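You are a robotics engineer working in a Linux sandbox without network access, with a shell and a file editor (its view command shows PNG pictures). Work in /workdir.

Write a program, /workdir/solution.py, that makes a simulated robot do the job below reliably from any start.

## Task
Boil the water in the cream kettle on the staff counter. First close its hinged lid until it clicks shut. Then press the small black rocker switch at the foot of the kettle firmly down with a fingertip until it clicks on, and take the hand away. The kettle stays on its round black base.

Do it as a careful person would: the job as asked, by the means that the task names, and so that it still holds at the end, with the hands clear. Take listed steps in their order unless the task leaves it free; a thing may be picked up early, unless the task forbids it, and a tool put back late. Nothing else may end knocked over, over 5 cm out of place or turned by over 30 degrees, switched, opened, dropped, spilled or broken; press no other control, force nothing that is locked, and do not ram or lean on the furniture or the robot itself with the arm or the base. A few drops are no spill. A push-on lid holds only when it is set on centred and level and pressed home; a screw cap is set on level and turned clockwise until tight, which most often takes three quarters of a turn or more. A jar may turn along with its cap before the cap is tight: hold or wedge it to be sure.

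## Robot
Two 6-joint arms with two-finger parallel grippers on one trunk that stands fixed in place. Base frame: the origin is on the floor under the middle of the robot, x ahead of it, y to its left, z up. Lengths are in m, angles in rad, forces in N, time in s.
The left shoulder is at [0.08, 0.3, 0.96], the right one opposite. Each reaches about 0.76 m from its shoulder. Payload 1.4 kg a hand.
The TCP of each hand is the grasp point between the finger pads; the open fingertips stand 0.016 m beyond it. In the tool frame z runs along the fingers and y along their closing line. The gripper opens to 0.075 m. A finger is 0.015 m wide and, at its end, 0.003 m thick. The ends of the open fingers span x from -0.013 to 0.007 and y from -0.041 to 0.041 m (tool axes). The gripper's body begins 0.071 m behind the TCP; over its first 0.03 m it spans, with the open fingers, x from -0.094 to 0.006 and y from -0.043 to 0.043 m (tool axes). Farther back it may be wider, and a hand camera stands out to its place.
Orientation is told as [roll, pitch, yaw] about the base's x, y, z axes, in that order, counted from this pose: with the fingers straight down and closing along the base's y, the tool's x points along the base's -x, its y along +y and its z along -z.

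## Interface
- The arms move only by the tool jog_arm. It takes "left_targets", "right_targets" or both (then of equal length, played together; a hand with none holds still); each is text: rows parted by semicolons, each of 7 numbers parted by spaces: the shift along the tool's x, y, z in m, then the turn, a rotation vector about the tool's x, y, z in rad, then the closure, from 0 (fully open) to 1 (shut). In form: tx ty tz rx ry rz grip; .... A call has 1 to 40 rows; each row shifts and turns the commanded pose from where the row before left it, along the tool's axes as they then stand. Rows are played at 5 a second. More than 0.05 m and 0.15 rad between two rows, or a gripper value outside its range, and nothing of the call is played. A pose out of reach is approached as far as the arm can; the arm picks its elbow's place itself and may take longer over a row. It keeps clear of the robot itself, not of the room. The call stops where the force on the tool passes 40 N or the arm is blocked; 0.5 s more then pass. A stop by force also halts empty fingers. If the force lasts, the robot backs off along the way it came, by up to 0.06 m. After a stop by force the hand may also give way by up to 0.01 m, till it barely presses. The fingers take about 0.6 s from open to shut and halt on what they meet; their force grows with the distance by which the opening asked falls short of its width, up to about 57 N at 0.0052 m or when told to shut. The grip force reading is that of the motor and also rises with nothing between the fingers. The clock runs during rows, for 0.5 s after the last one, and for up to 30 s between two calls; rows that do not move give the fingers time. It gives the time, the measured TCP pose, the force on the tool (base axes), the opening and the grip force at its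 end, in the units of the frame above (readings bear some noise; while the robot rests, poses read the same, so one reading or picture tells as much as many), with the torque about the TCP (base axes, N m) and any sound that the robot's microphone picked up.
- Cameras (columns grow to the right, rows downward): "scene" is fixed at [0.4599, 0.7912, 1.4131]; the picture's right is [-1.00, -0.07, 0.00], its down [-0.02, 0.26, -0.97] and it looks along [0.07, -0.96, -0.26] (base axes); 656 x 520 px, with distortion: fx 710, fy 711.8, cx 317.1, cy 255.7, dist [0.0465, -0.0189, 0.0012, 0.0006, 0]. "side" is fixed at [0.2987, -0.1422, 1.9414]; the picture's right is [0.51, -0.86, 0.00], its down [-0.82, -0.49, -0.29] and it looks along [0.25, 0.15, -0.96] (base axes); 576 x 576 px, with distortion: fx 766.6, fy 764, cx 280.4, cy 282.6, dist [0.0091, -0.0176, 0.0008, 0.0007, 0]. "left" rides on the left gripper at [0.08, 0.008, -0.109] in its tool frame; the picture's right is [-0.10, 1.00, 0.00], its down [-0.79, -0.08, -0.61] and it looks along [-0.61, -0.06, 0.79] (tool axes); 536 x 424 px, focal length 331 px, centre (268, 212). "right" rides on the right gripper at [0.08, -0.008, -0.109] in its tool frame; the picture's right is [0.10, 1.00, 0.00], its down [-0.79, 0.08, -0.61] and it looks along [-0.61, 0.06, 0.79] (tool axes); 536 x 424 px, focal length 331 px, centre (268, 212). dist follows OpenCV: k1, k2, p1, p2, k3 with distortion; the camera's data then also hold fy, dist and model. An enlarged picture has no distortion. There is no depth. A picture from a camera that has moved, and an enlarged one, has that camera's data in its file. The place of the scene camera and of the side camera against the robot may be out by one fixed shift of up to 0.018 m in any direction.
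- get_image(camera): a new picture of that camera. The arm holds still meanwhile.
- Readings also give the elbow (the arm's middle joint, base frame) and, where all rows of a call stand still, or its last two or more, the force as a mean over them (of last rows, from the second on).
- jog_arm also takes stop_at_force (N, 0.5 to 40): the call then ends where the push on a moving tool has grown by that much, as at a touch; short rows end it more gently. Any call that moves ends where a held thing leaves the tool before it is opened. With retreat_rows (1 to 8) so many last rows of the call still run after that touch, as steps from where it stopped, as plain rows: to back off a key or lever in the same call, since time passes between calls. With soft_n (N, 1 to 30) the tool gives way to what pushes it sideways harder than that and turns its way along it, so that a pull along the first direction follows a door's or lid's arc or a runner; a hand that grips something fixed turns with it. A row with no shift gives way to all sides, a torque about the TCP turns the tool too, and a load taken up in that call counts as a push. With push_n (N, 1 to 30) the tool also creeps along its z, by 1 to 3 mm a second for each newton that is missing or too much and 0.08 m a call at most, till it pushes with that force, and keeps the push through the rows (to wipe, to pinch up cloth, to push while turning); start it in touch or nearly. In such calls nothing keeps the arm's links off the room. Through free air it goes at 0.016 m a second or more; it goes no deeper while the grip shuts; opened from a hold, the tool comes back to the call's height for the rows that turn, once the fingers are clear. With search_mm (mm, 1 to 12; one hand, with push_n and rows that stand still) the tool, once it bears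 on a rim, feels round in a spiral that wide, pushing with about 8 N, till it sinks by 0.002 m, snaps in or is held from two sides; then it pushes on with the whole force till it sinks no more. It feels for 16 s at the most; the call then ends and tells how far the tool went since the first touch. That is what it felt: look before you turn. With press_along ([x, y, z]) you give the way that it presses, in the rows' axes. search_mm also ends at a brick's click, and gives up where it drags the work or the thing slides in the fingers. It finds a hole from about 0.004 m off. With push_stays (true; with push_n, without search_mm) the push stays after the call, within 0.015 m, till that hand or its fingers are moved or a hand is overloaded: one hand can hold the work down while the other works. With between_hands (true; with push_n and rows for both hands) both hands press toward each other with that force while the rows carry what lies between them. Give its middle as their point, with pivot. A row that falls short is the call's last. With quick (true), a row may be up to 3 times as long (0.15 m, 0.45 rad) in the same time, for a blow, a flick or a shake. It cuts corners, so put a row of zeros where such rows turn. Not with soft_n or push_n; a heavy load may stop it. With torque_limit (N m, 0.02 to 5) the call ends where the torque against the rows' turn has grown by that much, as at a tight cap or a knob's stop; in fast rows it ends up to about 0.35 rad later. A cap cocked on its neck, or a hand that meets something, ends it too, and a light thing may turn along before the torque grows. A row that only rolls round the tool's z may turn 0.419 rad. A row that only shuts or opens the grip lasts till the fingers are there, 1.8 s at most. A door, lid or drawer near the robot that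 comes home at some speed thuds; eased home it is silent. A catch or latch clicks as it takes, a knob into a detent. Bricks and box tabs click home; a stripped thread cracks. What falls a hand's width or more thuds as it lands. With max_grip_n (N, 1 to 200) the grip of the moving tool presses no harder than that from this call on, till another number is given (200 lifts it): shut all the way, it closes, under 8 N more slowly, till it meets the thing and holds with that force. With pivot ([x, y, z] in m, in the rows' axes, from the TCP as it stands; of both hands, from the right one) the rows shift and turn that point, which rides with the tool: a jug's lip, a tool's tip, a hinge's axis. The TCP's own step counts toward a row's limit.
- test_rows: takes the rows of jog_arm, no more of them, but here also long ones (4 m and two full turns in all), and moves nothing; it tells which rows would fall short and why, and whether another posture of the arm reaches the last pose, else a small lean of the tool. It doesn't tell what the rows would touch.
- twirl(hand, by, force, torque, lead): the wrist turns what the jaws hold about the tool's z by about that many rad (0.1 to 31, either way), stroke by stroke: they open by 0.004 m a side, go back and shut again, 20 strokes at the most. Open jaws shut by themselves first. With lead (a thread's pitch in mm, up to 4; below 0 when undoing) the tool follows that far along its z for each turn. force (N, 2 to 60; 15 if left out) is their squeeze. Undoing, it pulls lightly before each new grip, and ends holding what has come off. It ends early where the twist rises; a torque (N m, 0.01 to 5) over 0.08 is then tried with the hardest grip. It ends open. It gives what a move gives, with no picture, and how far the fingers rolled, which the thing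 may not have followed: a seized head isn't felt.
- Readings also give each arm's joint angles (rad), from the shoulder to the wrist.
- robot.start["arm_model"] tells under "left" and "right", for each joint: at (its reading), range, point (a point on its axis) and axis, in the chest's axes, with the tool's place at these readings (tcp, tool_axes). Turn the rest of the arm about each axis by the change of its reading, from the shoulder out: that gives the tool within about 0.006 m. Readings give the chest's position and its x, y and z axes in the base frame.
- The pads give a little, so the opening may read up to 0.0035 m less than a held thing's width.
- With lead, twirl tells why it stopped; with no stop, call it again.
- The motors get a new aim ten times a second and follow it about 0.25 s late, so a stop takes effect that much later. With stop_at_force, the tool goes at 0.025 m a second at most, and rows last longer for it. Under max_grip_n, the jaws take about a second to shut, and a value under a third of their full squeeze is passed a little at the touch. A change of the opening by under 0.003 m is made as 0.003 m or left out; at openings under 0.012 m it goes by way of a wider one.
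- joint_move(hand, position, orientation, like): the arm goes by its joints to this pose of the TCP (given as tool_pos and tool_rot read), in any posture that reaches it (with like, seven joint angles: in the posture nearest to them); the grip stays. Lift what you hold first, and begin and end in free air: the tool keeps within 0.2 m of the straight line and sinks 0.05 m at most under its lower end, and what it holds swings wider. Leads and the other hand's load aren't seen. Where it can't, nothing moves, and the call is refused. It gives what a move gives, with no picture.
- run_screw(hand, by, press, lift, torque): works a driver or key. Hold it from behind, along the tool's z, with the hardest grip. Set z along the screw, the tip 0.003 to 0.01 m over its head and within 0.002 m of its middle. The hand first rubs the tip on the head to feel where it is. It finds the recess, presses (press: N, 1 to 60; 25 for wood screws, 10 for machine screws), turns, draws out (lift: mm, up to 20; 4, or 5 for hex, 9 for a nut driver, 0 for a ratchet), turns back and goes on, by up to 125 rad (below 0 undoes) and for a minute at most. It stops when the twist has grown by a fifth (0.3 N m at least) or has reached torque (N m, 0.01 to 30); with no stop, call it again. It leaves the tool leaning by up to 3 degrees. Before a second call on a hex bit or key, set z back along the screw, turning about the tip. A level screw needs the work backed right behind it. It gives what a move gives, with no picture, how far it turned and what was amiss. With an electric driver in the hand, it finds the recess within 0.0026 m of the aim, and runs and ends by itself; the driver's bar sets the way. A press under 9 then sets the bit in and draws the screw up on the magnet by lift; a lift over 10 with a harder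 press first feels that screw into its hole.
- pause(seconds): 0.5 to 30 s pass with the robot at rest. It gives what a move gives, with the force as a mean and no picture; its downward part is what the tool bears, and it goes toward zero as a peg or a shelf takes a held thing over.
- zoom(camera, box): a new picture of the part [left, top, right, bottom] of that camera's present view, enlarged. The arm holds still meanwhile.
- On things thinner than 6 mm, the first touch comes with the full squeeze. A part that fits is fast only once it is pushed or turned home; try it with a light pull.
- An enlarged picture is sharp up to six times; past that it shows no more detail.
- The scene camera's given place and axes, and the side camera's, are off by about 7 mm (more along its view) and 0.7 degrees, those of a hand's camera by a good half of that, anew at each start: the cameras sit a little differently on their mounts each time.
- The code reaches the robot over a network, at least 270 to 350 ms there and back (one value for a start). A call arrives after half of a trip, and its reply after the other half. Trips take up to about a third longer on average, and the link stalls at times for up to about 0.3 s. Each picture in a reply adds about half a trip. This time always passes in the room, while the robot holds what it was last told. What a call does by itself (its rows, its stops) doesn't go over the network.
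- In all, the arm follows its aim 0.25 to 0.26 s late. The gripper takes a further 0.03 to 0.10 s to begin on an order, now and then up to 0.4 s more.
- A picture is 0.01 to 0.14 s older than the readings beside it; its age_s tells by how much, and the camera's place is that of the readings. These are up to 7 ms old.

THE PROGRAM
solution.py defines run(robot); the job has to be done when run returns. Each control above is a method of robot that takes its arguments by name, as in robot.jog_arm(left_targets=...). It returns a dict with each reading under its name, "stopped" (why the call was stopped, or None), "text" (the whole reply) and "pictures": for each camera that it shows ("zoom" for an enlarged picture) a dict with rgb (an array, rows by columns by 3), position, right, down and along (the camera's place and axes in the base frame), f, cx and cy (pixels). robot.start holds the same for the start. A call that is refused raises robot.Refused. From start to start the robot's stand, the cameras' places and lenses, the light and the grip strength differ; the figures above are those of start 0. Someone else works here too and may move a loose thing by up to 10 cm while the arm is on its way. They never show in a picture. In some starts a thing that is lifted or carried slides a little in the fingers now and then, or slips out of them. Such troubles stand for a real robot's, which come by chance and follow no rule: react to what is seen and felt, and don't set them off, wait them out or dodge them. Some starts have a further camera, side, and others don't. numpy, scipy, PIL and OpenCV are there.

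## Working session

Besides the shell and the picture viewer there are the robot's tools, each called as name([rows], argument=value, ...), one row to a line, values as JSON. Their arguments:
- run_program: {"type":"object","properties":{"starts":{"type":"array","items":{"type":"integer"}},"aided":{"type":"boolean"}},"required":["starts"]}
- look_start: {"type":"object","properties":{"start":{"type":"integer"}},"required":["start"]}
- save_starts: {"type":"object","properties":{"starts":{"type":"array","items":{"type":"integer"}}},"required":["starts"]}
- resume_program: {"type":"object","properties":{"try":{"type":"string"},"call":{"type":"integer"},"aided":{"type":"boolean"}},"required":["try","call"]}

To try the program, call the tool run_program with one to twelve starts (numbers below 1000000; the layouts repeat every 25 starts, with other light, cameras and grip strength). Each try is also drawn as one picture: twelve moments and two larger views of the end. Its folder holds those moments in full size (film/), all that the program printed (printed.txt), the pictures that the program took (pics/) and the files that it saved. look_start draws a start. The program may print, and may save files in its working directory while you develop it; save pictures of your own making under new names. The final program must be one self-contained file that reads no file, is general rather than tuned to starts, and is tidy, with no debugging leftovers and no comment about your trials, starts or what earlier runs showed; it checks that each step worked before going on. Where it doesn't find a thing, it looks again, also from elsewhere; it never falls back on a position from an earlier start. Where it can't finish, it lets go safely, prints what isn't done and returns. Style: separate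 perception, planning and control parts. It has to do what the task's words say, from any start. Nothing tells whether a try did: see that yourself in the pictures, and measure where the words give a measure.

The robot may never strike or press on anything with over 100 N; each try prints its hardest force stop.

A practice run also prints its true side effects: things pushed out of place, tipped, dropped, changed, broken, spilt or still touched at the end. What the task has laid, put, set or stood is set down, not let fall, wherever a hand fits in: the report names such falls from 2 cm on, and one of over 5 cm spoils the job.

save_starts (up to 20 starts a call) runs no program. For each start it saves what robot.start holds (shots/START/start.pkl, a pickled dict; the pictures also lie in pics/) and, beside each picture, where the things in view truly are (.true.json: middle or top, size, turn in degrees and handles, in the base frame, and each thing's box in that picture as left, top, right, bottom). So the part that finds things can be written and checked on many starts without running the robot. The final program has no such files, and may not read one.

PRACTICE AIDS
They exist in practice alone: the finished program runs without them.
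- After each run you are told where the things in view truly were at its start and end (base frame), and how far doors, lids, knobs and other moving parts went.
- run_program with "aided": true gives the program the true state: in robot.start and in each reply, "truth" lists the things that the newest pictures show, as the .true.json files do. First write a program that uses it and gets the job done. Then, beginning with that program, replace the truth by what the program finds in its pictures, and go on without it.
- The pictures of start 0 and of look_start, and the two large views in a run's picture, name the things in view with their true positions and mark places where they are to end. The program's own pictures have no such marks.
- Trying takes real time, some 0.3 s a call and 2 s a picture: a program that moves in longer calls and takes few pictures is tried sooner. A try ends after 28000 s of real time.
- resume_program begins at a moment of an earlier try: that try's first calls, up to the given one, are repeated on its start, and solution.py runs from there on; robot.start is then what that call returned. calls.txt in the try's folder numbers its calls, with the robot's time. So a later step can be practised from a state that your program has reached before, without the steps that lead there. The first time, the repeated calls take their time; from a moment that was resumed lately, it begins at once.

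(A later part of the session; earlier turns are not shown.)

run_program(starts=[7315,32,44,31], aided=true)

```text
start 7315: the program ran to its end; ended at 116 s after 83 calls; force stops 0; side effects: none; picture: runs/019_start7315/film.png
truly, at the start (base frame, m): kettle lid middle [0.691, -0.003, 1.132], turned to 81.8 degrees (shut 0.0, open 82.0); kettle switch middle [0.593, -0.005, 0.898], turned to -0.0 degrees (shut 0.0, open 14.0); mug middle [0.72, -0.3, 0.907], turned -155.0 degrees; mug middle [0.72, -0.45, 0.907], turned -129.0 degrees; microwave timer dial middle [0.74, 0.427, 0.957], turned to 0.0 degrees (shut 0.0, open 300.0); kettle base middle [0.69, 0.05, 0.871], turned -90.0 degrees; microwave power dial middle [0.74, 0.427, 1.054], turned to 180.0 degrees (shut 0.0, open 180.0); kettle middle [0.69, 0.019, 0.974], turned -90.0 degrees
truly, at the end (base frame, m): kettle lid middle [0.691, 0.047, 1.075], turned to -0.0 degrees (shut 0.0, open 82.0); kettle switch middle [0.595, -0.005, 0.889], turned to 14.0 degrees (shut 0.0, open 14.0); kettle middle [0.69, 0.019, 0.974], turned -90.0 degrees; kettle base middle [0.69, 0.05, 0.871], turned -90.0 degrees; mug middle [0.72, -0.3, 0.907], turned -155.0 degrees; microwave power dial middle [0.74, 0.427, 1.054], turned to 180.0 degrees (shut 0.0, open 180.0); microwave timer dial middle [0.74, 0.427, 0.957], turned to 0.0 degrees (shut 0.0, open 300.0)
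truly, parts that move: kettle lid turns from 0 (shut) to 82 (open) degrees: 81.8 at the start, -0 to 81.8 on the way, -0 at the end; kettle switch turns from 0 (shut) to 14 (open) degrees: -0 at the start, -0 to 14 on the way, 14 at the end; microwave timer dial turns from 0 (shut) to 300 (open) degrees: 0 at the start, 0 to 0 on the way, 0 at the end; microwave power dial turns from 0 (shut) to 180 (open) degrees: 180 at the start, 180 to 180 on the way, 180 at the end
Done: the lid is latched, the kettle is switched on and the hands are clear.
| swing l5 ROOM121 | latch l20 gap246 [ 28.3  18.8 225.5] 16.0N c1 [ 27.3  20.3 220.8] | switch l48 ROOM124 sw[109.6   1.4  41.6] 9.0N c1 sw[111.4   0.7  33.9] t 115.0

start 32: the program ran to its end; ended at 117 s after 84 calls; force stops 0; side effects: none; picture: runs/019_start32/film.png
truly, at the start (base frame, m): kettle lid middle [0.691, -0.003, 1.132], turned to 81.8 degrees (shut 0.0, open 82.0); kettle switch middle [0.593, -0.005, 0.898], turned to -0.0 degrees (shut 0.0, open 14.0); mug middle [0.72, -0.3, 0.907], turned -155.0 degrees; mug middle [0.72, -0.45, 0.907], turned -129.0 degrees; microwave timer dial middle [0.74, 0.427, 0.957], turned to 0.0 degrees (shut 0.0, open 300.0); kettle base middle [0.69, 0.05, 0.871], turned -90.0 degrees; microwave power dial middle [0.74, 0.427, 1.054], turned to 180.0 degrees (shut 0.0, open 180.0); kettle middle [0.69, 0.019, 0.974], turned -90.0 degrees
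truly, at the end (base frame, m): kettle lid middle [0.691, 0.047, 1.075], turned to -0.0 degrees (shut 0.0, open 82.0); kettle switch middle [0.595, -0.005, 0.889], turned to 14.0 degrees (shut 0.0, open 14.0); kettle middle [0.69, 0.019, 0.974], turned -90.0 degrees; kettle base middle [0.69, 0.05, 0.871], turned -90.0 degrees; mug middle [0.72, -0.3, 0.907], turned -155.0 degrees; microwave power dial middle [0.74, 0.427, 1.054], turned to 180.0 degrees (shut 0.0, open 180.0); microwave timer dial middle [0.74, 0.427, 0.957], turned to 0.0 degrees (shut 0.0, open 300.0)
truly, parts that move: kettle lid turns from 0 (shut) to 82 (open) degrees: 81.8 at the start, -0 to 81.8 on the way, -0 at the end; kettle switch turns from 0 (shut) to 14 (open) degrees: -0 at the start, -0 to 14 on the way, 14 at the end; microwave timer dial turns from 0 (shut) to 300 (open) degrees: 0 at the start, 0 to 0 on the way, 0 at the end; microwave power dial turns from 0 (shut) to 180 (open) degrees: 180 at the start, 180 to 180 on the way, 180 at the end
Done: the lid is latched, the kettle is switched on and the hands are clear.
| swing l0 ROOM135 | latch l20 gap245 [ 25.5  20.4 226.3] 12.0N c1 [ 26.6  19.5 224.6] | switch l44 ROOM110 sw[110.    1.4  41.5] 7.5N c1 sw[110.   -2.1  34.8] t 115.3

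start 44: the program ran to its end; ended at 127 s after 86 calls; force stops 0; side effects: none; picture: runs/019_start44/film.png
truly, at the start (base frame, m): kettle lid middle [0.691, -0.053, 1.132], turned to 81.8 degrees (shut 0.0, open 82.0); kettle switch middle [0.593, -0.055, 0.898], turned to -0.0 degrees (shut 0.0, open 14.0); mug middle [0.72, -0.35, 0.907], turned -155.0 degrees; microwave timer dial middle [0.74, 0.377, 0.957], turned to 0.0 degrees (shut 0.0, open 300.0); mug middle [0.72, -0.5, 0.907], turned -129.0 degrees; microwave power dial middle [0.74, 0.377, 1.054], turned to 180.0 degrees (shut 0.0, open 180.0); kettle middle [0.69, -0.031, 0.974], turned -90.0 degrees; kettle base middle [0.69, 0.0, 0.871], turned -90.0 degrees; spoon drawer middle [0.718, 0.55, 0.718], slid to 0.0 (shut 0.0, open 0.36)
truly, at the end (base frame, m): kettle lid middle [0.69, -0.004, 1.075], turned to -0.0 degrees (shut 0.0, open 82.0); kettle switch middle [0.594, -0.056, 0.889], turned to 14.0 degrees (shut 0.0, open 14.0); kettle middle [0.689, -0.032, 0.974], turned -90.0 degrees; kettle base middle [0.69, 0.0, 0.871], turned -90.0 degrees; microwave power dial middle [0.74, 0.377, 1.054], turned to 180.0 degrees (shut 0.0, open 180.0); mug middle [0.72, -0.35, 0.907], turned -155.0 degrees; microwave timer dial middle [0.74, 0.377, 0.957], turned to 0.0 degrees (shut 0.0, open 300.0)
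truly, parts that move: kettle lid turns from 0 (shut) to 82 (open) degrees: 81.8 at the start, -0 to 81.8 on the way, -0 at the end; kettle switch turns from 0 (shut) to 14 (open) degrees: -0 at the start, -0 to 14 on the way, 14 at the end; microwave timer dial turns from 0 (shut) to 300 (open) degrees: 0 at the start, 0 to 0 on the way, 0 at the end; microwave power dial turns from 0 (shut) to 180 (open) degrees: 180 at the start, 180 to 180 on the way, 180 at the end; spoon drawer slides from 0 (shut) to 360 (open) mm: 0 at the start, 0 to 0 on the way, 0 at the end
Done: the lid is latched, the kettle is switched on and the hands are clear.
| swing l-10 ROOM97 | latch l15 gap236 [ 24.8  20.9 226.1] 16.0N c1 [ 26.8  18.6 220.6] | switch l40 ROOM100 sw[111.2  -0.8  41.8] 10.5N c1 sw[97.5 -2.8 34.3] t 125.8

start 31: the program ran to its end; ended at 116 s after 89 calls; force stops 0; side effects: none; picture: runs/019_start31/film.png
truly, at the start (base frame, m): kettle lid middle [0.691, -0.103, 1.132], turned to 81.8 degrees (shut 0.0, open 82.0); kettle switch middle [0.593, -0.105, 0.898], turned to -0.0 degrees (shut 0.0, open 14.0); microwave timer dial middle [0.74, 0.326, 0.957], turned to 0.0 degrees (shut 0.0, open 300.0); kettle middle [0.69, -0.081, 0.974], turned -90.0 degrees; microwave power dial middle [0.74, 0.326, 1.054], turned to 180.0 degrees (shut 0.0, open 180.0); kettle base middle [0.69, -0.05, 0.871], turned -90.0 degrees; mug middle [0.72, -0.55, 0.907], turned -129.0 degrees; spoon drawer middle [0.718, 0.5, 0.718], slid to 0.0 (shut 0.0, open 0.36)
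truly, at the end (base frame, m): kettle lid middle [0.691, -0.053, 1.075], turned to -0.0 degrees (shut 0.0, open 82.0); kettle switch middle [0.595, -0.105, 0.889], turned to 14.0 degrees (shut 0.0, open 14.0); kettle middle [0.69, -0.081, 0.974], turned -90.0 degrees; kettle base middle [0.69, -0.05, 0.871], turned -90.0 degrees; microwave power dial middle [0.74, 0.326, 1.054], turned to 180.0 degrees (shut 0.0, open 180.0); microwave timer dial middle [0.74, 0.326, 0.957], turned to 0.0 degrees (shut 0.0, open 300.0); mug middle [0.72, -0.4, 0.907], turned -155.0 degrees
truly, parts that move: kettle lid turns from 0 (shut) to 82 (open) degrees: 81.8 at the start, -0 to 81.8 on the way, -0 at the end; kettle switch turns from 0 (shut) to 14 (open) degrees: -0 at the start, -0 to 14 on the way, 14 at the end; microwave timer dial turns from 0 (shut) to 300 (open) degrees: 0 at the start, 0 to 0 on the way, 0 at the end; microwave power dial turns from 0 (shut) to 180 (open) degrees: 180 at the start, 180 to 180 on the way, 180 at the end; spoon drawer slides from 0 (shut) to 360 (open) mm: 0 at the start, 0 to 0 on the way, 0 at the end
While trying to swing the lid down, the kettle didn't show where it had been; looking again.
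Done: the lid is latched, the kettle is switched on and the hands are clear.
| swing l-15 ROOM97 FAIL-refine | swing r15 gap211 | latch l10 gap234 [ 25.6  21.2 225.4] 8.0N c1 [ 27.3  20.9 221.1] | switch None | switch r48 gap245 sw[111.8   0.1  42.5] 6.0N c1 sw[110.9  -0.2  32.5] t 114.8
```

```bash
cd /workdir && ls && cat build.sh && ./build.sh hooks inj_a && cat dev/inj_a* 2>/dev/null; wc -l solution.py
```

```text
build.sh
dev
pics
runs
shots
solution.py
src
start0
summ.py
#!/bin/bash
cd /workdir; cat src/[0-9]*.py > solution.py
for f in "$@"; do cat dev/$f.py >> solution.py; done
python3 -c "import ast;ast.parse(open('solution.py').read())" && python3 -B -c "import solution" && wc -l solution.py
1032 solution.py
_done=set();_rng=[None]
def _inj(a,*_):
    s=_J[0]
    if _rng[0] is None: _rng[0]=np.random.default_rng(int(s.robot.start['pictures']['scene']['rgb'].sum()))
    if a.purpose in _done: return
    _done.add(a.purpose);r=_rng[0];d=r.choice([.012,.02,.03,.07,.1,.1])*heading(r.uniform(0,6.28));y=r.normal()*.05
    e=np.r_[d,y,np.zeros(14)]
    s.tracker.state=s.tracker.state+e;s.sights={h:Sight(x.state+e,x.glow) for h,x in s.sights.items()};_SUM.append('\nINJ %s %.0f'%(d,y/DEG));_p('INJ',d)
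_wrap(None,'choose_approach',None,_inj)
1032 solution.py
```

```bash
cd /workdir && cat src/3_planning.py src/4_control.py src/5_job.py
```

```text
# ----------------------------------------------------------------------------------------------
# Planning
# ----------------------------------------------------------------------------------------------

JOINT_STIFFNESS = np.array([80.0, 80.0, 80.0, 80.0, 10.0, 10.0, 10.0])  # N m / rad
JOINT_MARGIN = 0.08
ELBOW, ELBOW_STRETCHED = 3, 0.24
LOOKOUT_TURNS = np.array([25, 5, 33, -15]) * DEG
POST_TURNS = np.array([0, 12, -12]) * DEG
OUT_OF_THE_WAY = {"right": 22 * DEG, "left": -22 * DEG}
HAND_CLEARANCE = 0.17

Approach = namedtuple("Approach", "hand azimuth dip")
# The fingertip comes in by the entry, is aligned at the hover point and then does the stroke.
Route = namedtuple("Route", "entry hover stroke")
# The azimuths at which the fingers may point count from the spout; the dips are listed best first.
Action = namedtuple("Action", "purpose route forces azimuths dips")


class Kinematics:
    """The chain of joints of one arm."""

    def __init__(self, model, chest):
        self.rest = np.array(model["at"])
        self.limits = np.array(model["range"]).T
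        self.points = chest.carry(model["point"])
        self.axes = np.array(model["axis"]) @ chest.axes.T
        tool_axes = Rotation.from_matrix(np.transpose(model["tool_axes"])).as_matrix()
        self.tool = chest.then(model["tcp"], tool_axes)

    def azimuth_to(self, point):
        x, y, _ = point - self.points[0]
        return np.arctan2(y, x)

    def forward(self, angles):
        """The tool's pose, and the Jacobian of the fingertip's shift and turn."""
        frame, points, axes = Pose(np.zeros(3), np.eye(3)), [], []
        for point, axis, angle in zip(self.points, self.axes, angles - self.rest):
            points.append(frame.carry(point))
            axes.append(frame.axes @ axis)
            turn = rotation(angle * axis)
            frame = frame.then(point - turn @ point, turn)
        tool = frame.then(*self.tool)
        return tool, np.hstack([np.cross(axes, tool.carry(FINGERTIP) - points), axes]).T

    def reaches(self, goal, elbow_margin=0.3):
        """Whether the arm gets to this pose with some travel to spare in every joint."""
        low, high = self.limits[0] + JOINT_MARGIN, self.limits[1] - JOINT_MARGIN
        low[ELBOW] = ELBOW_STRETCHED + elbow_margin
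        angles = self.rest
        for _ in range(15):
            tool, jacobian = self.forward(angles)
            error = np.r_[goal.carry(FINGERTIP) - tool.carry(FINGERTIP),
                          rotation_vector(goal.axes @ tool.axes.T)]
            if np.linalg.norm(error) < 5e-4:
                return True
            step = jacobian.T @ np.linalg.solve(jacobian @ jacobian.T + 1e-5 * np.eye(6), error)
            angles = np.clip(angles + step / max(1.0, 2 * np.abs(step).max()), low, high)
        return False

    def pressing_pose(self, angles, touching, force):
        """The command that winds up the soft joints so that the resting tip exerts this force."""
        tool, jacobian = self.forward(angles)
        wound, _ = self.forward(angles + jacobian[:3].T @ force / JOINT_STIFFNESS)
        return wound.then(*tool.to(touching))


def pointing(point, azimuth, dip, fingertip=FINGERTIP):
    """The tool's pose with the fingertip at a point and the fingers at this azimuth and dip."""
    axes = rotation(azimuth * UP) @ rotation([0, dip - np.pi / 2, 0]) @ FINGERS_DOWN
    return Pose(point - axes @ fingertip, axes)


def lookout(kinematics, inward):
    """A raised pose near the shoulder for searching the counter, turned inward by this angle."""
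    shoulder = kinematics.points[0]
    azimuth = -np.sign(shoulder[1]) * inward
    return pointing(shoulder + 0.38 * heading(azimuth) + 0.15 * UP, azimuth, 48 * DEG)


def watching_post(kinematics, kettle, aside=0.0):
    """A pose well clear of the kettle from which all of it shows between the open fingers."""
    foot = kettle.body.position
    azimuth = kinematics.azimuth_to(foot) + aside
    poses = (pointing(foot - distance * heading(azimuth) + 0.21 * UP, azimuth, dip * DEG)
             for dip in (52, 46, 40) for distance in (0.28, 0.25, 0.33, 0.4))
    return next(filter(kinematics.reaches, poses), lookout(kinematics, LOOKOUT_TURNS[0]))


def in_the_way(resting, poses):
    """Whether a resting tool stands too near to the other hand at any of these poses."""
    points = np.vstack([pose.carry(np.linspace(FINGERTIP, WRIST, 5)) for pose in poses])
    return np.linalg.norm(points - resting.position, axis=1).min() < HAND_CLEARANCE


def near_side(kettle, azimuth):
    """The sign of y, in the kettle's frames, on the side from which the fingers come."""
    return -np.sign(np.sin(azimuth - kettle.yaw))


def swing_route(kettle, azimuth):
    """Come in behind the open lid and follow its arc down, beside the knob."""
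    spot = np.array([0.075, 0.03 * near_side(kettle, azimuth), LID_TOP])
    hover = kettle.lid.carry(spot + 0.04 * UP)
    angles = np.linspace(kettle.lid_angle, min(kettle.lid_angle / 4, 20 * DEG), 6)
    return Route(hover - 0.1 * heading(azimuth), hover,
                 [kettle.lid_at(angle).carry(spot) for angle in angles])


def latch_route(kettle, azimuth):
    """Come down on the resting lid beside the knob, far from the hinge."""
    spot = kettle.lid.carry([0.088, 0.022 * near_side(kettle, azimuth), LID_TOP])
    return Route(spot + 0.03 * UP - 0.08 * heading(azimuth), spot + 0.02 * UP, [spot])


def switch_route(kettle, azimuth):
    """Come down on the middle of the switch's paddle."""
    spot = kettle.switch_at(0.0).carry(PADDLE_MIDDLE)
    return Route(spot + 0.08 * UP - 0.08 * heading(azimuth), spot + 0.015 * UP, [spot])


def latch_forces(kettle):
    """Growing downward forces that lean toward the hinge, to keep the tip on the domed lid."""
    return [-push * (UP + 0.08 * heading(kettle.yaw)) for push in np.arange(2.0, 20.1, 2.0)]


def switch_forces(kettle):
    """Growing downward forces that lean toward the kettle, to keep the tip on the paddle."""
    outward = kettle.switch_at(0.0).axes[:, 0]
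    return [-push * UP - min(0.65 * push, 4.0) * outward for push in np.arange(1.5, 18.1, 1.5)]


SWING_LID = Action("swing the lid down", swing_route, None,
                   azimuths=np.r_[-110:-34, 35:111] * DEG, dips=np.arange(15, -21, -5) * DEG)
LATCH_LID = Action("press the lid shut", latch_route, latch_forces,
                   azimuths=np.r_[-140:-39, 40:141] * DEG, dips=np.arange(20, -6, -5) * DEG)
PRESS_SWITCH = Action("switch the kettle on", switch_route, switch_forces,
                      azimuths=np.r_[-100:-29] * DEG, dips=np.array([48, 52, 44, 40, 56, 36]) * DEG)
ACTIONS = (SWING_LID, LATCH_LID, PRESS_SWITCH)


def choose_approach(action, tracker, chains, tried):
    """The least tried hand and dip that reach the whole route, with the straightest wrist."""
    kettle, uses = tracker.kettle, Counter((dip, hand) for hand, _, dip in filter(None, tried))
    options = sorted(product((0.35, 0.1), action.dips, HANDS), key=lambda option: uses[option[1:]])
    for elbow_margin, dip, hand in options:
        chain = chains[hand]
        straight = chain.azimuth_to(kettle.body.position)
        azimuths = wrapped(kettle.yaw + action.azimuths)
        azimuth = azimuths[np.argmin(np.abs(azimuths - straight))]
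        route = action.route(kettle, azimuth)
        if all(chain.reaches(pointing(point, azimuth, dip, tracker.fingertip(hand)), elbow_margin)
               for point in [*route.stroke, route.hover, route.entry]):
            return Approach(hand, azimuth, dip)
    return None


# ----------------------------------------------------------------------------------------------
# Control
# ----------------------------------------------------------------------------------------------

OPEN, SHUT = 0.0, 1.0
BRISK, GENTLE, CREEPING = 0.025, 0.007, 0.003  # m a row
TURN_PER_ROW = 0.1
ROWS_PER_CALL = 40
FLEX = 0.0013  # m / N by which the reported fingertip sinks although the true one is borne up
FREE_SINK, FREE_SLIDE = 0.015, 0.003
MOST_MISS = 0.011


class Setback(Exception):
    """A step can't go on as planned."""


class Arms:
    """Moves the arms and keeps their commanded poses and latest readings."""

    def __init__(self, robot):
        self.robot, self.reading = robot, robot.start
        chest = Pose(np.array(robot.start["chest position"]),
                     np.transpose(robot.start["chest axes"]))
        self.chains = {hand: Kinematics(robot.start["arm_model"][hand], chest) for hand in HANDS}
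        self.commands = {hand: self.hand(hand).tool for hand in HANDS}
        self.unsure = set()
        self.clicks = 0

    def hand(self, name):
        turn = Rotation.from_euler("xyz", self.reading[f"{name}_tool_rot"]).as_matrix()
        tool = Pose(np.array(self.reading[f"{name}_tool_pos"]), turn @ FINGERS_DOWN)
        return Hand(name, tool, self.reading[f"{name}_grip_width"])

    def miss(self, hand, goal):
        """The way that the fingertip still has to go to be as in this pose."""
        return goal.carry(FINGERTIP) - self.hand(hand).tool.carry(FINGERTIP)

    def slip_correction(self, hand, goal):
        """The shift of the command that counters the tip's sliding sideways or past the goal."""
        miss, sideways = self.miss(hand, goal), goal.axes[:, 1]
        ahead = np.cross(sideways, UP)
        return (miss @ sideways) * sideways + 0.5 * min(miss @ ahead + FREE_SLIDE, 0.0) * ahead

    def move(self, hand, goals, pace=BRISK, grip=SHUT):
        """Command the tool along straight lines through these poses."""
        rows, pose = [], self.commands[hand]
        for goal in goals:
            shift, turn = goal.position - pose.position, rotation_vector(pose.to(goal).axes)
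            count = 1 + int(max(np.linalg.norm(shift) / pace, np.linalg.norm(turn) / TURN_PER_ROW))
            for done in np.arange(count) / count:
                row = np.r_[shift @ pose.axes @ rotation(done * turn) / count, turn / count, grip]
                rows.append(" ".join(f"{value:.5f}" for value in row))
            pose = goal
        for first in range(0, len(rows), ROWS_PER_CALL):
            targets = "; ".join(rows[first:first + ROWS_PER_CALL])
            self.reading = self.robot.jog_arm(**{f"{hand}_targets": targets})
            self.clicks += "click" in str(self.reading.get("heard"))
            if self.reading["stopped"] or any("out of reach" in key for key in self.reading):
                self.commands[hand] = self.hand(hand).tool
                self.unsure.add(hand)
                reason = self.reading["stopped"] or "out of reach"
                raise Setback(f"the {hand} arm stopped: {reason}")
        self.commands[hand] = pose

    def lower(self, hand, goal):
        """Step down until the fingertip is there or is borne up, steering it over the goal."""
        for _ in range(10):
            miss = self.miss(hand, goal)
            if miss @ UP > -0.001 or (goal.position - self.commands[hand].position) @ UP > 0.014:
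                break
            self.move(hand, [self.commands[hand].shifted(0.8 * LEVEL * miss - 0.006 * UP)], GENTLE)
        if np.linalg.norm(self.miss(hand, goal)) > MOST_MISS:
            raise Setback("the fingertip didn't come down where it should")

    def park(self, hand, goal):
        """Go to a pose in free air and open; after a stop, fix the commanded pose anew there."""
        self.move(hand, [goal], grip=OPEN)
        if hand in self.unsure:
            self.reading = self.robot.joint_move(
                hand=hand, position=goal.position.tolist(),
                orientation=Rotation.from_matrix(goal.axes @ FINGERS_DOWN).as_euler("xyz").tolist(),
                like=self.reading[f"{hand}_joint angles"])
            self.unsure.discard(hand)

    def press(self, hand, goal, forces):
        """Step through the forces until it clicks or the tip loses its support, then ease off."""
        angles = np.array(self.reading[f"{hand}_joint angles"])
        touching, clicks = self.commands[hand], self.clicks
        way_back = []
        for force in forces:
            way_back.insert(0, self.commands[hand])
            touching = touching.shifted(self.slip_correction(hand, goal))
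            self.move(hand, [self.chains[hand].pressing_pose(angles, touching, force)], CREEPING)
            sunk = self.miss(hand, goal) @ UP
            if self.clicks > clicks or sunk > FREE_SINK + FLEX * np.linalg.norm(force):
                break
        self.move(hand, way_back)

    def withdraw(self, hand, touching, azimuth):
        """Lift the fingertip until it is well above the touching pose, then draw it back."""
        lift = 0.03 * UP - 0.012 * heading(azimuth)
        for _ in range(4):
            self.move(hand, [self.commands[hand].shifted(lift)], GENTLE)
            if self.miss(hand, touching) @ UP < -0.01:
                break
        self.move(hand, [self.commands[hand].shifted(0.01 * UP - 0.1 * heading(azimuth))])


# ----------------------------------------------------------------------------------------------
# The job
# ----------------------------------------------------------------------------------------------

LID_RESTING = 9 * DEG
LID_LATCHED, LID_LATCHED_UNHEARD = 1.7 * DEG, 1.0 * DEG
LAMP_LIT = 20.0
ATTEMPTS = 5


class Job:
    """Looks at the kettle, does the step that is due, and looks again until all is done."""

    def __init__(self, robot):
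        self.robot, self.arms, self.tracker = robot, Arms(robot), Tracker()
        self.mounts = {hand: fit_mount(View(robot.start["pictures"][hand], self.arms.hand(hand)))
                       for hand in HANDS}
        self.sights = {}
        self.remaining = ACTIONS
        self.attempts = {action.purpose: [] for action in ACTIONS}

    def run(self):
        self.find_kettle()
        self.inspect()
        while self.remaining:
            action = self.remaining[0]
            tried = self.attempts[action.purpose]
            if len(tried) == ATTEMPTS:
                raise Setback(f"{ATTEMPTS} attempts had no effect")
            tried.append(choose_approach(action, self.tracker, self.arms.chains, tried))
            try:
                self.perform(action, tried[-1])
            except Setback as setback:
                print(f"While trying to {action.purpose}, {setback}; looking again.")
            self.inspect()

    def picture(self, camera, zoom_box=None):
        if zoom_box is None:
            return self.robot.get_image(camera=camera)["pictures"][camera]
        return self.robot.zoom(camera=camera, box=zoom_box)["pictures"]["zoom"]

    def view(self, camera, zoom_box=None):
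        picture = self.picture(camera, zoom_box)
        if camera in HANDS:
            return View(picture, self.arms.hand(camera), self.mounts[camera].state)
        return View(picture)

    def find_kettle(self):
        """Search with the hand cameras from one lookout after another, and with the fixed ones."""
        fixed = [camera for camera in self.robot.start["pictures"] if camera not in HANDS]
        for inward in LOOKOUT_TURNS:
            for hand in HANDS:
                self.arms.park(hand, lookout(self.arms.chains[hand], inward))
                if not self.mounts[hand].holds(share=0.65, hits=90):
                    again = fit_mount(View(self.picture(hand), self.arms.hand(hand)))
                    self.mounts[hand] = best_fit([self.mounts[hand], again])
            if any(self.tracker.search(self.view(camera)) for camera in [*HANDS, *fixed]):
                return
        raise Setback("the kettle isn't to be seen")

    def watch(self, hand, aside):
        """Look at the kettle from this hand's post and note the sight, if it is clear."""
        self.sights.pop(hand, None)
        self.arms.park(hand, watching_post(self.arms.chains[hand], self.tracker.kettle, aside))
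        view = self.view(hand)
        if not self.tracker.follow(view):
            if not self.tracker.search(view):
                return
            self.sights.clear()  # The kettle isn't where the other hand saw it.
        view = self.view(hand, kettle_box(view, self.tracker.state))
        if self.tracker.follow(view):
            self.sights[hand] = Sight(self.tracker.state, lamp_glow(view, self.tracker.state))

    def inspect(self):
        """See from both sides which steps remain; look from elsewhere if the views disagree."""
        for aside in POST_TURNS:
            self.sights.clear()
            for hand in HANDS * 2:
                if hand not in self.sights:
                    self.watch(hand, aside)
            if not self.sights:
                self.find_kettle()
                continue
            states, glows = zip(*self.sights.values())
            angles = [state[LID_ANGLE] for state in states]
            if np.ptp(angles) < 3 * DEG + 0.2 * abs(min(angles)):
                self.remaining = self.steps_due(np.mean(angles), max(glows))
                return
        raise Setback("the lid and the switch aren't to be seen clearly")

    def steps_due(self, lid_angle, glow):
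        latched_below = LID_LATCHED if self.arms.clicks else LID_LATCHED_UNHEARD
        if lid_angle > LID_RESTING:
            return ACTIONS
        if lid_angle > latched_below or not self.attempts[LATCH_LID.purpose]:
            return LATCH_LID, PRESS_SWITCH
        return () if glow > LAMP_LIT else (PRESS_SWITCH,)

    def pose(self, approach, point):
        hand, azimuth, dip = approach
        return pointing(point, azimuth, dip, self.tracker.fingertip(hand))

    def confirm_kettle(self, hand, closely=True):
        """Have the resting hand check that the kettle has stayed, and this one refine its place."""
        other = OTHER_HAND[hand]
        stayed = other not in self.sights or has_stayed(self.view(other), self.sights[other].state)
        if not stayed or (closely and not self.tracker.refine(self.view(hand))):
            self.tracker.doubt_place()
            raise Setback("the kettle didn't show where it had been")
        return self.tracker.kettle

    def make_room(self, approach, route):
        """Have the resting hand watch from farther aside if it stands in the way."""
        other = OTHER_HAND[approach.hand]
        poses = [self.pose(approach, point) for point in (route.entry, route.hover, *route.stroke)]
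        if in_the_way(self.arms.hand(other).tool, poses):
            self.watch(other, OUT_OF_THE_WAY[other])

    def perform(self, action, approach):
        """Do one step with a fingertip, correcting the route on the way in, and come away again."""
        if approach is None:
            raise Setback("neither hand reached")
        hand, azimuth, _ = approach
        self.make_room(approach, action.route(self.tracker.kettle, azimuth))
        route = action.route(self.tracker.kettle, azimuth)
        try:
            self.arms.move(hand, [self.pose(approach, route.entry)])
            route = action.route(self.confirm_kettle(hand), azimuth)
            self.arms.move(hand, [self.pose(approach, route.hover)], 2 * GENTLE)
            route = action.route(self.confirm_kettle(hand), azimuth)
            stroke = [self.pose(approach, point) for point in route.stroke]
            if action.forces is None:
                self.arms.move(hand, stroke, GENTLE)
            else:
                self.arms.lower(hand, stroke[-1])
                forces = action.forces(self.confirm_kettle(hand, closely=False))
                self.arms.press(hand, stroke[-1], forces)
        finally:
            self.arms.withdraw(hand, self.pose(approach, route.stroke[-1]), azimuth)
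            self.arms.park(hand, watching_post(self.arms.chains[hand], self.tracker.kettle))

    def clear_hands(self):
        for hand in HANDS:
            with suppress(Setback, self.robot.Refused):
                self.arms.park(hand, lookout(self.arms.chains[hand], LOOKOUT_TURNS[0]))


def run(robot):
    job = Job(robot)
    try:
        job.run()
    except (Setback, robot.Refused) as reason:
        job.clear_hands()
        print(f"Not done: {', '.join(action.purpose for action in job.remaining)} ({reason}).")
    else:
        print("Done: the lid is latched, the kettle is switched on and the hands are clear.")
```

run_program(starts=[3,17,36], aided=true)

```text
start 3: the program ran to its end; ended at 126 s after 99 calls; force stops 0; side effects: none; picture: runs/020_start3/film.png
truly, at the start (base frame, m): kettle lid middle [0.691, -0.103, 1.132], turned to 81.8 degrees (shut 0.0, open 82.0); kettle switch middle [0.593, -0.105, 0.898], turned to -0.0 degrees (shut 0.0, open 14.0); mug middle [0.72, -0.4, 0.907], turned -155.0 degrees; microwave timer dial middle [0.74, 0.326, 0.957], turned to 0.0 degrees (shut 0.0, open 300.0); kettle middle [0.69, -0.081, 0.974], turned -90.0 degrees; kettle base middle [0.69, -0.05, 0.871], turned -90.0 degrees; microwave power dial middle [0.74, 0.326, 1.054], turned to 180.0 degrees (shut 0.0, open 180.0); mug middle [0.72, -0.55, 0.907], turned -129.0 degrees; spoon drawer middle [0.718, 0.5, 0.718], slid to 0.0 (shut 0.0, open 0.36)
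truly, at the end (base frame, m): kettle lid middle [0.691, -0.053, 1.075], turned to -0.0 degrees (shut 0.0, open 82.0); kettle switch middle [0.594, -0.105, 0.889], turned to 14.0 degrees (shut 0.0, open 14.0); kettle middle [0.69, -0.081, 0.974], turned -90.0 degrees; kettle base middle [0.69, -0.05, 0.871], turned -90.0 degrees; microwave power dial middle [0.74, 0.326, 1.054], turned to 180.0 degrees (shut 0.0, open 180.0); microwave timer dial middle [0.74, 0.326, 0.957], turned to 0.0 degrees (shut 0.0, open 300.0); mug middle [0.72, -0.4, 0.907], turned -155.0 degrees
truly, parts that move: kettle lid turns from 0 (shut) to 82 (open) degrees: 81.8 at the start, -0 to 81.8 on the way, -0 at the end; kettle switch turns from 0 (shut) to 14 (open) degrees: -0 at the start, -0 to 14 on the way, 14 at the end; microwave timer dial turns from 0 (shut) to 300 (open) degrees: 0 at the start, 0 to 0 on the way, 0 at the end; microwave power dial turns from 0 (shut) to 180 (open) degrees: 180 at the start, 180 to 180 on the way, 180 at the end; spoon drawer slides from 0 (shut) to 360 (open) mm: 0 at the start, 0 to 0 on the way, 0 at the end
While trying to swing the lid down, the kettle didn't show where it had been; looking again.
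While trying to switch the kettle on, the kettle didn't show where it had been; looking again.
Done: the lid is latched, the kettle is switched on and the hands are clear.

INJ [ 0.013 -0.027  0.   ] -0 | swing r15 gap238 MOVED | swing r10 gap204 
INJ [-0.008  0.029  0.   ] 2 | latch r15 ROOM167 FAIL-follow [ 29.2  20.4 225.3] 12.0N c1 [ 29.5  22.7 223.7] 
INJ [-0.066 -0.022  0.   ] 1 | switch r48 gap254 MOVED | switch r52 gap234 sw[109.1   0.5  40. ] 1.5N c1 sw[109.5  -1.4  34.7] t 125.3

start 17: the program ran to its end; ended at 140 s after 107 calls; force stops 0; side effects: none; picture: runs/020_start17/film.png
truly, at the start (base frame, m): kettle lid middle [0.691, -0.053, 1.132], turned to 81.8 degrees (shut 0.0, open 82.0); kettle switch middle [0.593, -0.055, 0.898], turned to -0.0 degrees (shut 0.0, open 14.0); mug middle [0.72, -0.35, 0.907], turned -155.0 degrees; microwave timer dial middle [0.74, 0.377, 0.957], turned to 0.0 degrees (shut 0.0, open 300.0); mug middle [0.72, -0.5, 0.907], turned -129.0 degrees; microwave power dial middle [0.74, 0.377, 1.054], turned to 180.0 degrees (shut 0.0, open 180.0); kettle middle [0.69, -0.031, 0.974], turned -90.0 degrees; kettle base middle [0.69, 0.0, 0.871], turned -90.0 degrees; spoon drawer middle [0.718, 0.55, 0.718], slid to 0.0 (shut 0.0, open 0.36)
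truly, at the end (base frame, m): kettle lid middle [0.691, -0.003, 1.075], turned to -0.0 degrees (shut 0.0, open 82.0); kettle switch middle [0.594, -0.055, 0.889], turned to 14.0 degrees (shut 0.0, open 14.0); kettle middle [0.69, -0.031, 0.974], turned -90.0 degrees; kettle base middle [0.69, 0.0, 0.871], turned -90.0 degrees; microwave power dial middle [0.74, 0.377, 1.054], turned to 180.0 degrees (shut 0.0, open 180.0); mug middle [0.72, -0.35, 0.907], turned -155.0 degrees; microwave timer dial middle [0.74, 0.377, 0.957], turned to 0.0 degrees (shut 0.0, open 300.0)
truly, parts that move: kettle lid turns from 0 (shut) to 82 (open) degrees: 81.8 at the start, -0 to 81.8 on the way, -0 at the end; kettle switch turns from 0 (shut) to 14 (open) degrees: -0 at the start, -0 to 14 on the way, 14 at the end; microwave timer dial turns from 0 (shut) to 300 (open) degrees: 0 at the start, 0 to 0 on the way, 0 at the end; microwave power dial turns from 0 (shut) to 180 (open) degrees: 180 at the start, 180 to 180 on the way, 180 at the end; spoon drawer slides from 0 (shut) to 360 (open) mm: 0 at the start, 0 to 0 on the way, 0 at the end
While trying to swing the lid down, the kettle didn't show where it had been; looking again.
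While trying to press the lid shut, the kettle didn't show where it had been; looking again.
While trying to switch the kettle on, the kettle didn't show where it had been; looking again.
Done: the lid is latched, the kettle is switched on and the hands are clear.

INJ [-0.081 -0.059  0.   ] -0 | swing r15 gap220 MOVED FAIL-follow | swing r10 gap208 
INJ [ 0.029 -0.007  0.   ] -3 | latch l10 gap244 MOVED | latch l15 gap229 [ 23.8  17.7 225.8] 8.0N c1 [ 30.5  20.4 223.4] 
INJ [0.002 0.02  0.   ] 1 | switch r48 gap219 MOVED | switch r52 gap231 sw[109.5   0.6  41. ] 6.0N c1 sw[112.8   0.3  33.7] t 139.1

start 36: the program ran to its end; ended at 143 s after 107 calls; force stops 0; side effects: none; picture: runs/020_start36/film.png
truly, at the start (base frame, m): kettle lid middle [0.691, -0.003, 1.132], turned to 81.8 degrees (shut 0.0, open 82.0); kettle switch middle [0.593, -0.005, 0.898], turned to -0.0 degrees (shut 0.0, open 14.0); mug middle [0.72, -0.3, 0.907], turned -155.0 degrees; microwave timer dial middle [0.74, 0.427, 0.957], turned to 0.0 degrees (shut 0.0, open 300.0); kettle base middle [0.69, 0.05, 0.871], turned -90.0 degrees; microwave power dial middle [0.74, 0.427, 1.054], turned to 180.0 degrees (shut 0.0, open 180.0); kettle middle [0.69, 0.019, 0.974], turned -90.0 degrees
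truly, at the end (base frame, m): kettle lid middle [0.691, 0.047, 1.075], turned to -0.0 degrees (shut 0.0, open 82.0); kettle switch middle [0.595, -0.005, 0.889], turned to 14.0 degrees (shut 0.0, open 14.0); kettle middle [0.69, 0.019, 0.974], turned -90.0 degrees; kettle base middle [0.69, 0.05, 0.871], turned -90.0 degrees; mug middle [0.72, -0.3, 0.907], turned -155.0 degrees; microwave power dial middle [0.74, 0.427, 1.054], turned to 180.0 degrees (shut 0.0, open 180.0); microwave timer dial middle [0.74, 0.427, 0.957], turned to 0.0 degrees (shut 0.0, open 300.0)
truly, parts that move: kettle lid turns from 0 (shut) to 82 (open) degrees: 81.8 at the start, -0 to 81.8 on the way, -0 at the end; kettle switch turns from 0 (shut) to 14 (open) degrees: -0 at the start, -0 to 14 on the way, 14 at the end; microwave timer dial turns from 0 (shut) to 300 (open) degrees: 0 at the start, 0 to 0 on the way, 0 at the end; microwave power dial turns from 0 (shut) to 180 (open) degrees: 180 at the start, 180 to 180 on the way, 180 at the end
While trying to swing the lid down, the kettle didn't show where it had been; looking again.
While trying to press the lid shut, the kettle didn't show where it had been; looking again.
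While trying to switch the kettle on, the kettle didn't show where it had been; looking again.
Done: the lid is latched, the kettle is switched on and the hands are clear.

INJ [-0.023 -0.019  0.   ] -2 | swing r15 gap213 MOVED | swing r10 gap204 
INJ [-0.009  0.007  0.   ] 3 | latch l20 gap243 MOVED | latch l15 gap241 [ 24.9  20.7 227.4] 8.0N c1 [ 26.6  20.2 224. ] 
INJ [-0.004 -0.011  0.   ] 2 | switch r48 gap251 MOVED | switch r52 gap238 sw[110.3   0.3  42.8] 7.5N c1 sw[109.9   0.7  32.7] t 141.6
```

```bash
cd /workdir && ./build.sh && cat src/1_shapes.py && grep -n "truth\|open(\|pickle\|_SUM\|_wrap" solution.py; awk 'length>100' solution.py | wc -l
```

```text
954 solution.py
"""Shut the hinged lid of a kettle until it latches, then press its rocker switch on.

Perception fits the outline of a kettle model to the pictures, planning chooses a hand and a
way of pointing it that the arm can reach, and control moves the fingertip and presses with it.
Lengths are in m, angles in rad, forces in N.
"""
from collections import Counter, namedtuple
from contextlib import suppress
from itertools import product

import cv2
import numpy as np
from scipy.ndimage import map_coordinates
from scipy.spatial.transform import Rotation

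# ----------------------------------------------------------------------------------------------
# Geometry
# ----------------------------------------------------------------------------------------------

DEG = np.pi / 180
UP = np.array([0.0, 0.0, 1.0])
LEVEL = np.array([1.0, 1.0, 0.0])


class Pose(namedtuple("Pose", "position axes")):
    """A frame, given by its origin and by its axes as columns."""

    def carry(self, points):
        return np.asarray(points) @ self.axes.T + self.position

    def local(self, points):
        return (np.asarray(points) - self.position) @ self.axes

    def then(self, position, axes):
        return Pose(self.carry(position), self.axes @ axes)

    def to(self, other):
        return Pose(self.local(other.position), self.axes.T @ other.axes)

    def shifted(self, shift):
        return Pose(self.position + shift, self.axes)


def rotation(vector):
    return cv2.Rodrigues(np.asarray(vector, float))[0]


def rotation_vector(matrix):
    return Rotation.from_matrix(matrix).as_rotvec()


def heading(azimuth):
    return np.array([np.cos(azimuth), np.sin(azimuth), 0.0])


def wrapped(angle):
    return (angle + np.pi) % (2 * np.pi) - np.pi


def revolved(profile, sides=48):
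    """Corners of the solid that a list of (radius, height) sweeps about the z axis."""
    angles = np.linspace(0, 2 * np.pi, sides, endpoint=False)
    return np.array([r * heading(a) + z * UP for r, z in profile for a in angles])


def box(xs, half_width, zs):
    return np.array(list(product(xs, (-half_width, half_width), zs)))


# ----------------------------------------------------------------------------------------------
# Shapes of the kettle and of the hand
# ----------------------------------------------------------------------------------------------

LIGHT, DARK, SHINY = range(3)
BODY, LID, SWITCH = range(3)

# The body's frame lies on the counter under the kettle's axis, with x toward the spout.
# The frames of the lid and of the switch lie in their hinges, with x toward their free ends.
BASE_RADIUS = 0.088
WALL_HEIGHTS, WALL_RADII = (0.0323, 0.212), (0.0784, 0.0592)
LID_HINGE = np.array([-0.062, 0.0, 0.215])
LID_TOP = 0.007
SWITCH_AZIMUTH = 120 * DEG
SWITCH_HINGE = 0.0726 * heading(SWITCH_AZIMUTH) + 0.038 * UP
PADDLE_MIDDLE = np.array([0.038, 0.0, 0.004])

HANDS = ("right", "left")
OTHER_HAND = {"right": "left", "left": "right"}

# Places in the tool's frame.
FINGERS_DOWN = np.diag([-1.0, 1.0, -1.0])
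FINGERTIP = np.array([0.005, 0.0, 0.016])
WRIST = np.array([0.0, 0.0, -0.17])
FINGER_SECTIONS = (  # z, x of the front, x of the back, thickness at the front
    (0.016, 0.0053, -0.0046, 0.0027),
    (0.008, 0.007, -0.013, 0.0032),
    (-0.008, 0.007, -0.0242, 0.0052),
    (-0.032, 0.007, -0.039, 0.0147),
    (-0.056, 0.007, -0.0453, 0.0243),
)
PALM = box((-0.04, 0.007), 0.06, (-0.09, -0.066))


class Part:
    """A convex solid. It covers the kettle's wall for an eye that has eye @ side > beyond."""

    def __init__(self, corners, link=BODY, shade=DARK, side=UP, beyond=np.inf):
        self.points = np.column_stack([corners, np.full(len(corners), link)])
        self.link, self.shade, self.side, self.beyond = link, shade, side, beyond


def wall_radius(height):
    return np.interp(height, WALL_HEIGHTS, WALL_RADII)


def round_parts():
    """The base, the foot and the rim, which look the same from all sides."""
    return [
        Part(revolved([(BASE_RADIUS, 0.0), (BASE_RADIUS, 0.024)])),
        Part(revolved([(0.0765, 0.016), (0.0765, WALL_HEIGHTS[0])])),
        Part(revolved([(0.061, 0.208), (0.061, 0.213)]), shade=SHINY, beyond=-np.inf),
    ]


def side_parts():
    """The handle, hinge, water gauge and switch, which tell how the kettle is turned."""
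    ball = 0.0111 * revolved([(np.sin(a), np.cos(a)) for a in np.linspace(0.2, 2.94, 8)], 16)
    bends = [(-0.07, 0, 0.1937), (-0.1035, 0, 0.1956), (-0.1206, 0, 0.1775),
             (-0.1259, 0, 0.082), (-0.1146, 0, 0.0642), (-0.083, 0, 0.0532)]
    handle = [np.vstack([ball + a, ball + b]) for a, b in zip(bends, bends[1:])]
    hinge = revolved([(0.004, -0.013), (0.004, 0.013)], 12)[:, [0, 2, 1]] + LID_HINGE
    gauge = [(wall_radius(z) + 0.001) * heading(a) + z * UP
             for z in (0.0502, 0.1592) for a in (1.185, 1.36, 1.53)]
    switch = [box((0.0044, 0.0314), 0.0055, (-0.0025, 0.0025)),
              box((0.0238, 0.0521), 0.0124, (-0.0023, 0.002))]
    return ([Part(piece, side=heading(np.pi), beyond=0.07) for piece in handle + [hinge]]
            + [Part(gauge, side=heading(1.36), beyond=0.1)]
            + [Part(piece, SWITCH, side=heading(SWITCH_AZIMUTH), beyond=0.07) for piece in switch])


def lid_parts():
    """The lid, which is cut straight toward the spout, and its knob."""
    plate = revolved([(0.0524, 0.2076), (0.0582, 0.2116), (0.0582, 0.2169), (0.03, 0.2218)])
    plate[:, 0] = np.minimum(plate[:, 0], np.where(plate[:, 2] < 0.21, 0.038, 0.0419))
    stem = revolved([(0.005, 0.221), (0.005, 0.2322)], 16) + [0.0129, 0, 0]
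    cap = revolved([(0.0103, 0.2322), (0.0123, 0.2362), (0.0103, 0.2403)], 16) + [0.0129, 0, 0]
    return [Part(piece - LID_HINGE, LID, beyond=WALL_HEIGHTS[1]) for piece in (plate, stem, cap)]


def finger_parts(opening):
    def section(sign, z, front, back, thickness):
        corners = ((front, 0), (front, thickness), (back, 0), (back, 0.002))
        return [(x, sign * (opening / 2 + y), z) for x, y in corners]

    return [Part(section(sign, *a) + section(sign, *b))
            for sign in (-1, 1) for a, b in zip(FINGER_SECTIONS, FINGER_SECTIONS[1:])]


WALL = Part(revolved(zip(WALL_RADII, WALL_HEIGHTS)), shade=LIGHT)
ROUND_KETTLE = round_parts()
LIDLESS_KETTLE = ROUND_KETTLE + side_parts()
WHOLE_KETTLE = LIDLESS_KETTLE + lid_parts()


class Kettle:
    """The kettle's frames for given x, y, z, yaw, angle of the lid and angle of the switch."""

    def __init__(self, values):
        self.yaw, self.lid_angle, switch_angle = values[3:6]
        self.body = Pose(np.array(values[:3]), rotation(self.yaw * UP))
        self.lid = self.lid_at(self.lid_angle)
        self.switch = self.switch_at(switch_angle)

    def lid_at(self, angle):
        return self.body.then(LID_HINGE, rotation([0, -angle, 0]))

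    def switch_at(self, angle):
        return self.body.then(SWITCH_HINGE, rotation(SWITCH_AZIMUTH * UP) @ rotation([0, angle, 0]))

    def place(self, points):
        """Where rows of (x, y, z, link) lie in the base frame."""
        placed = [frame.carry(points[:, :3]) for frame in (self.body, self.lid, self.switch)]
        return np.choose(np.rint(points[:, 3:]).astype(int), placed)


0
```

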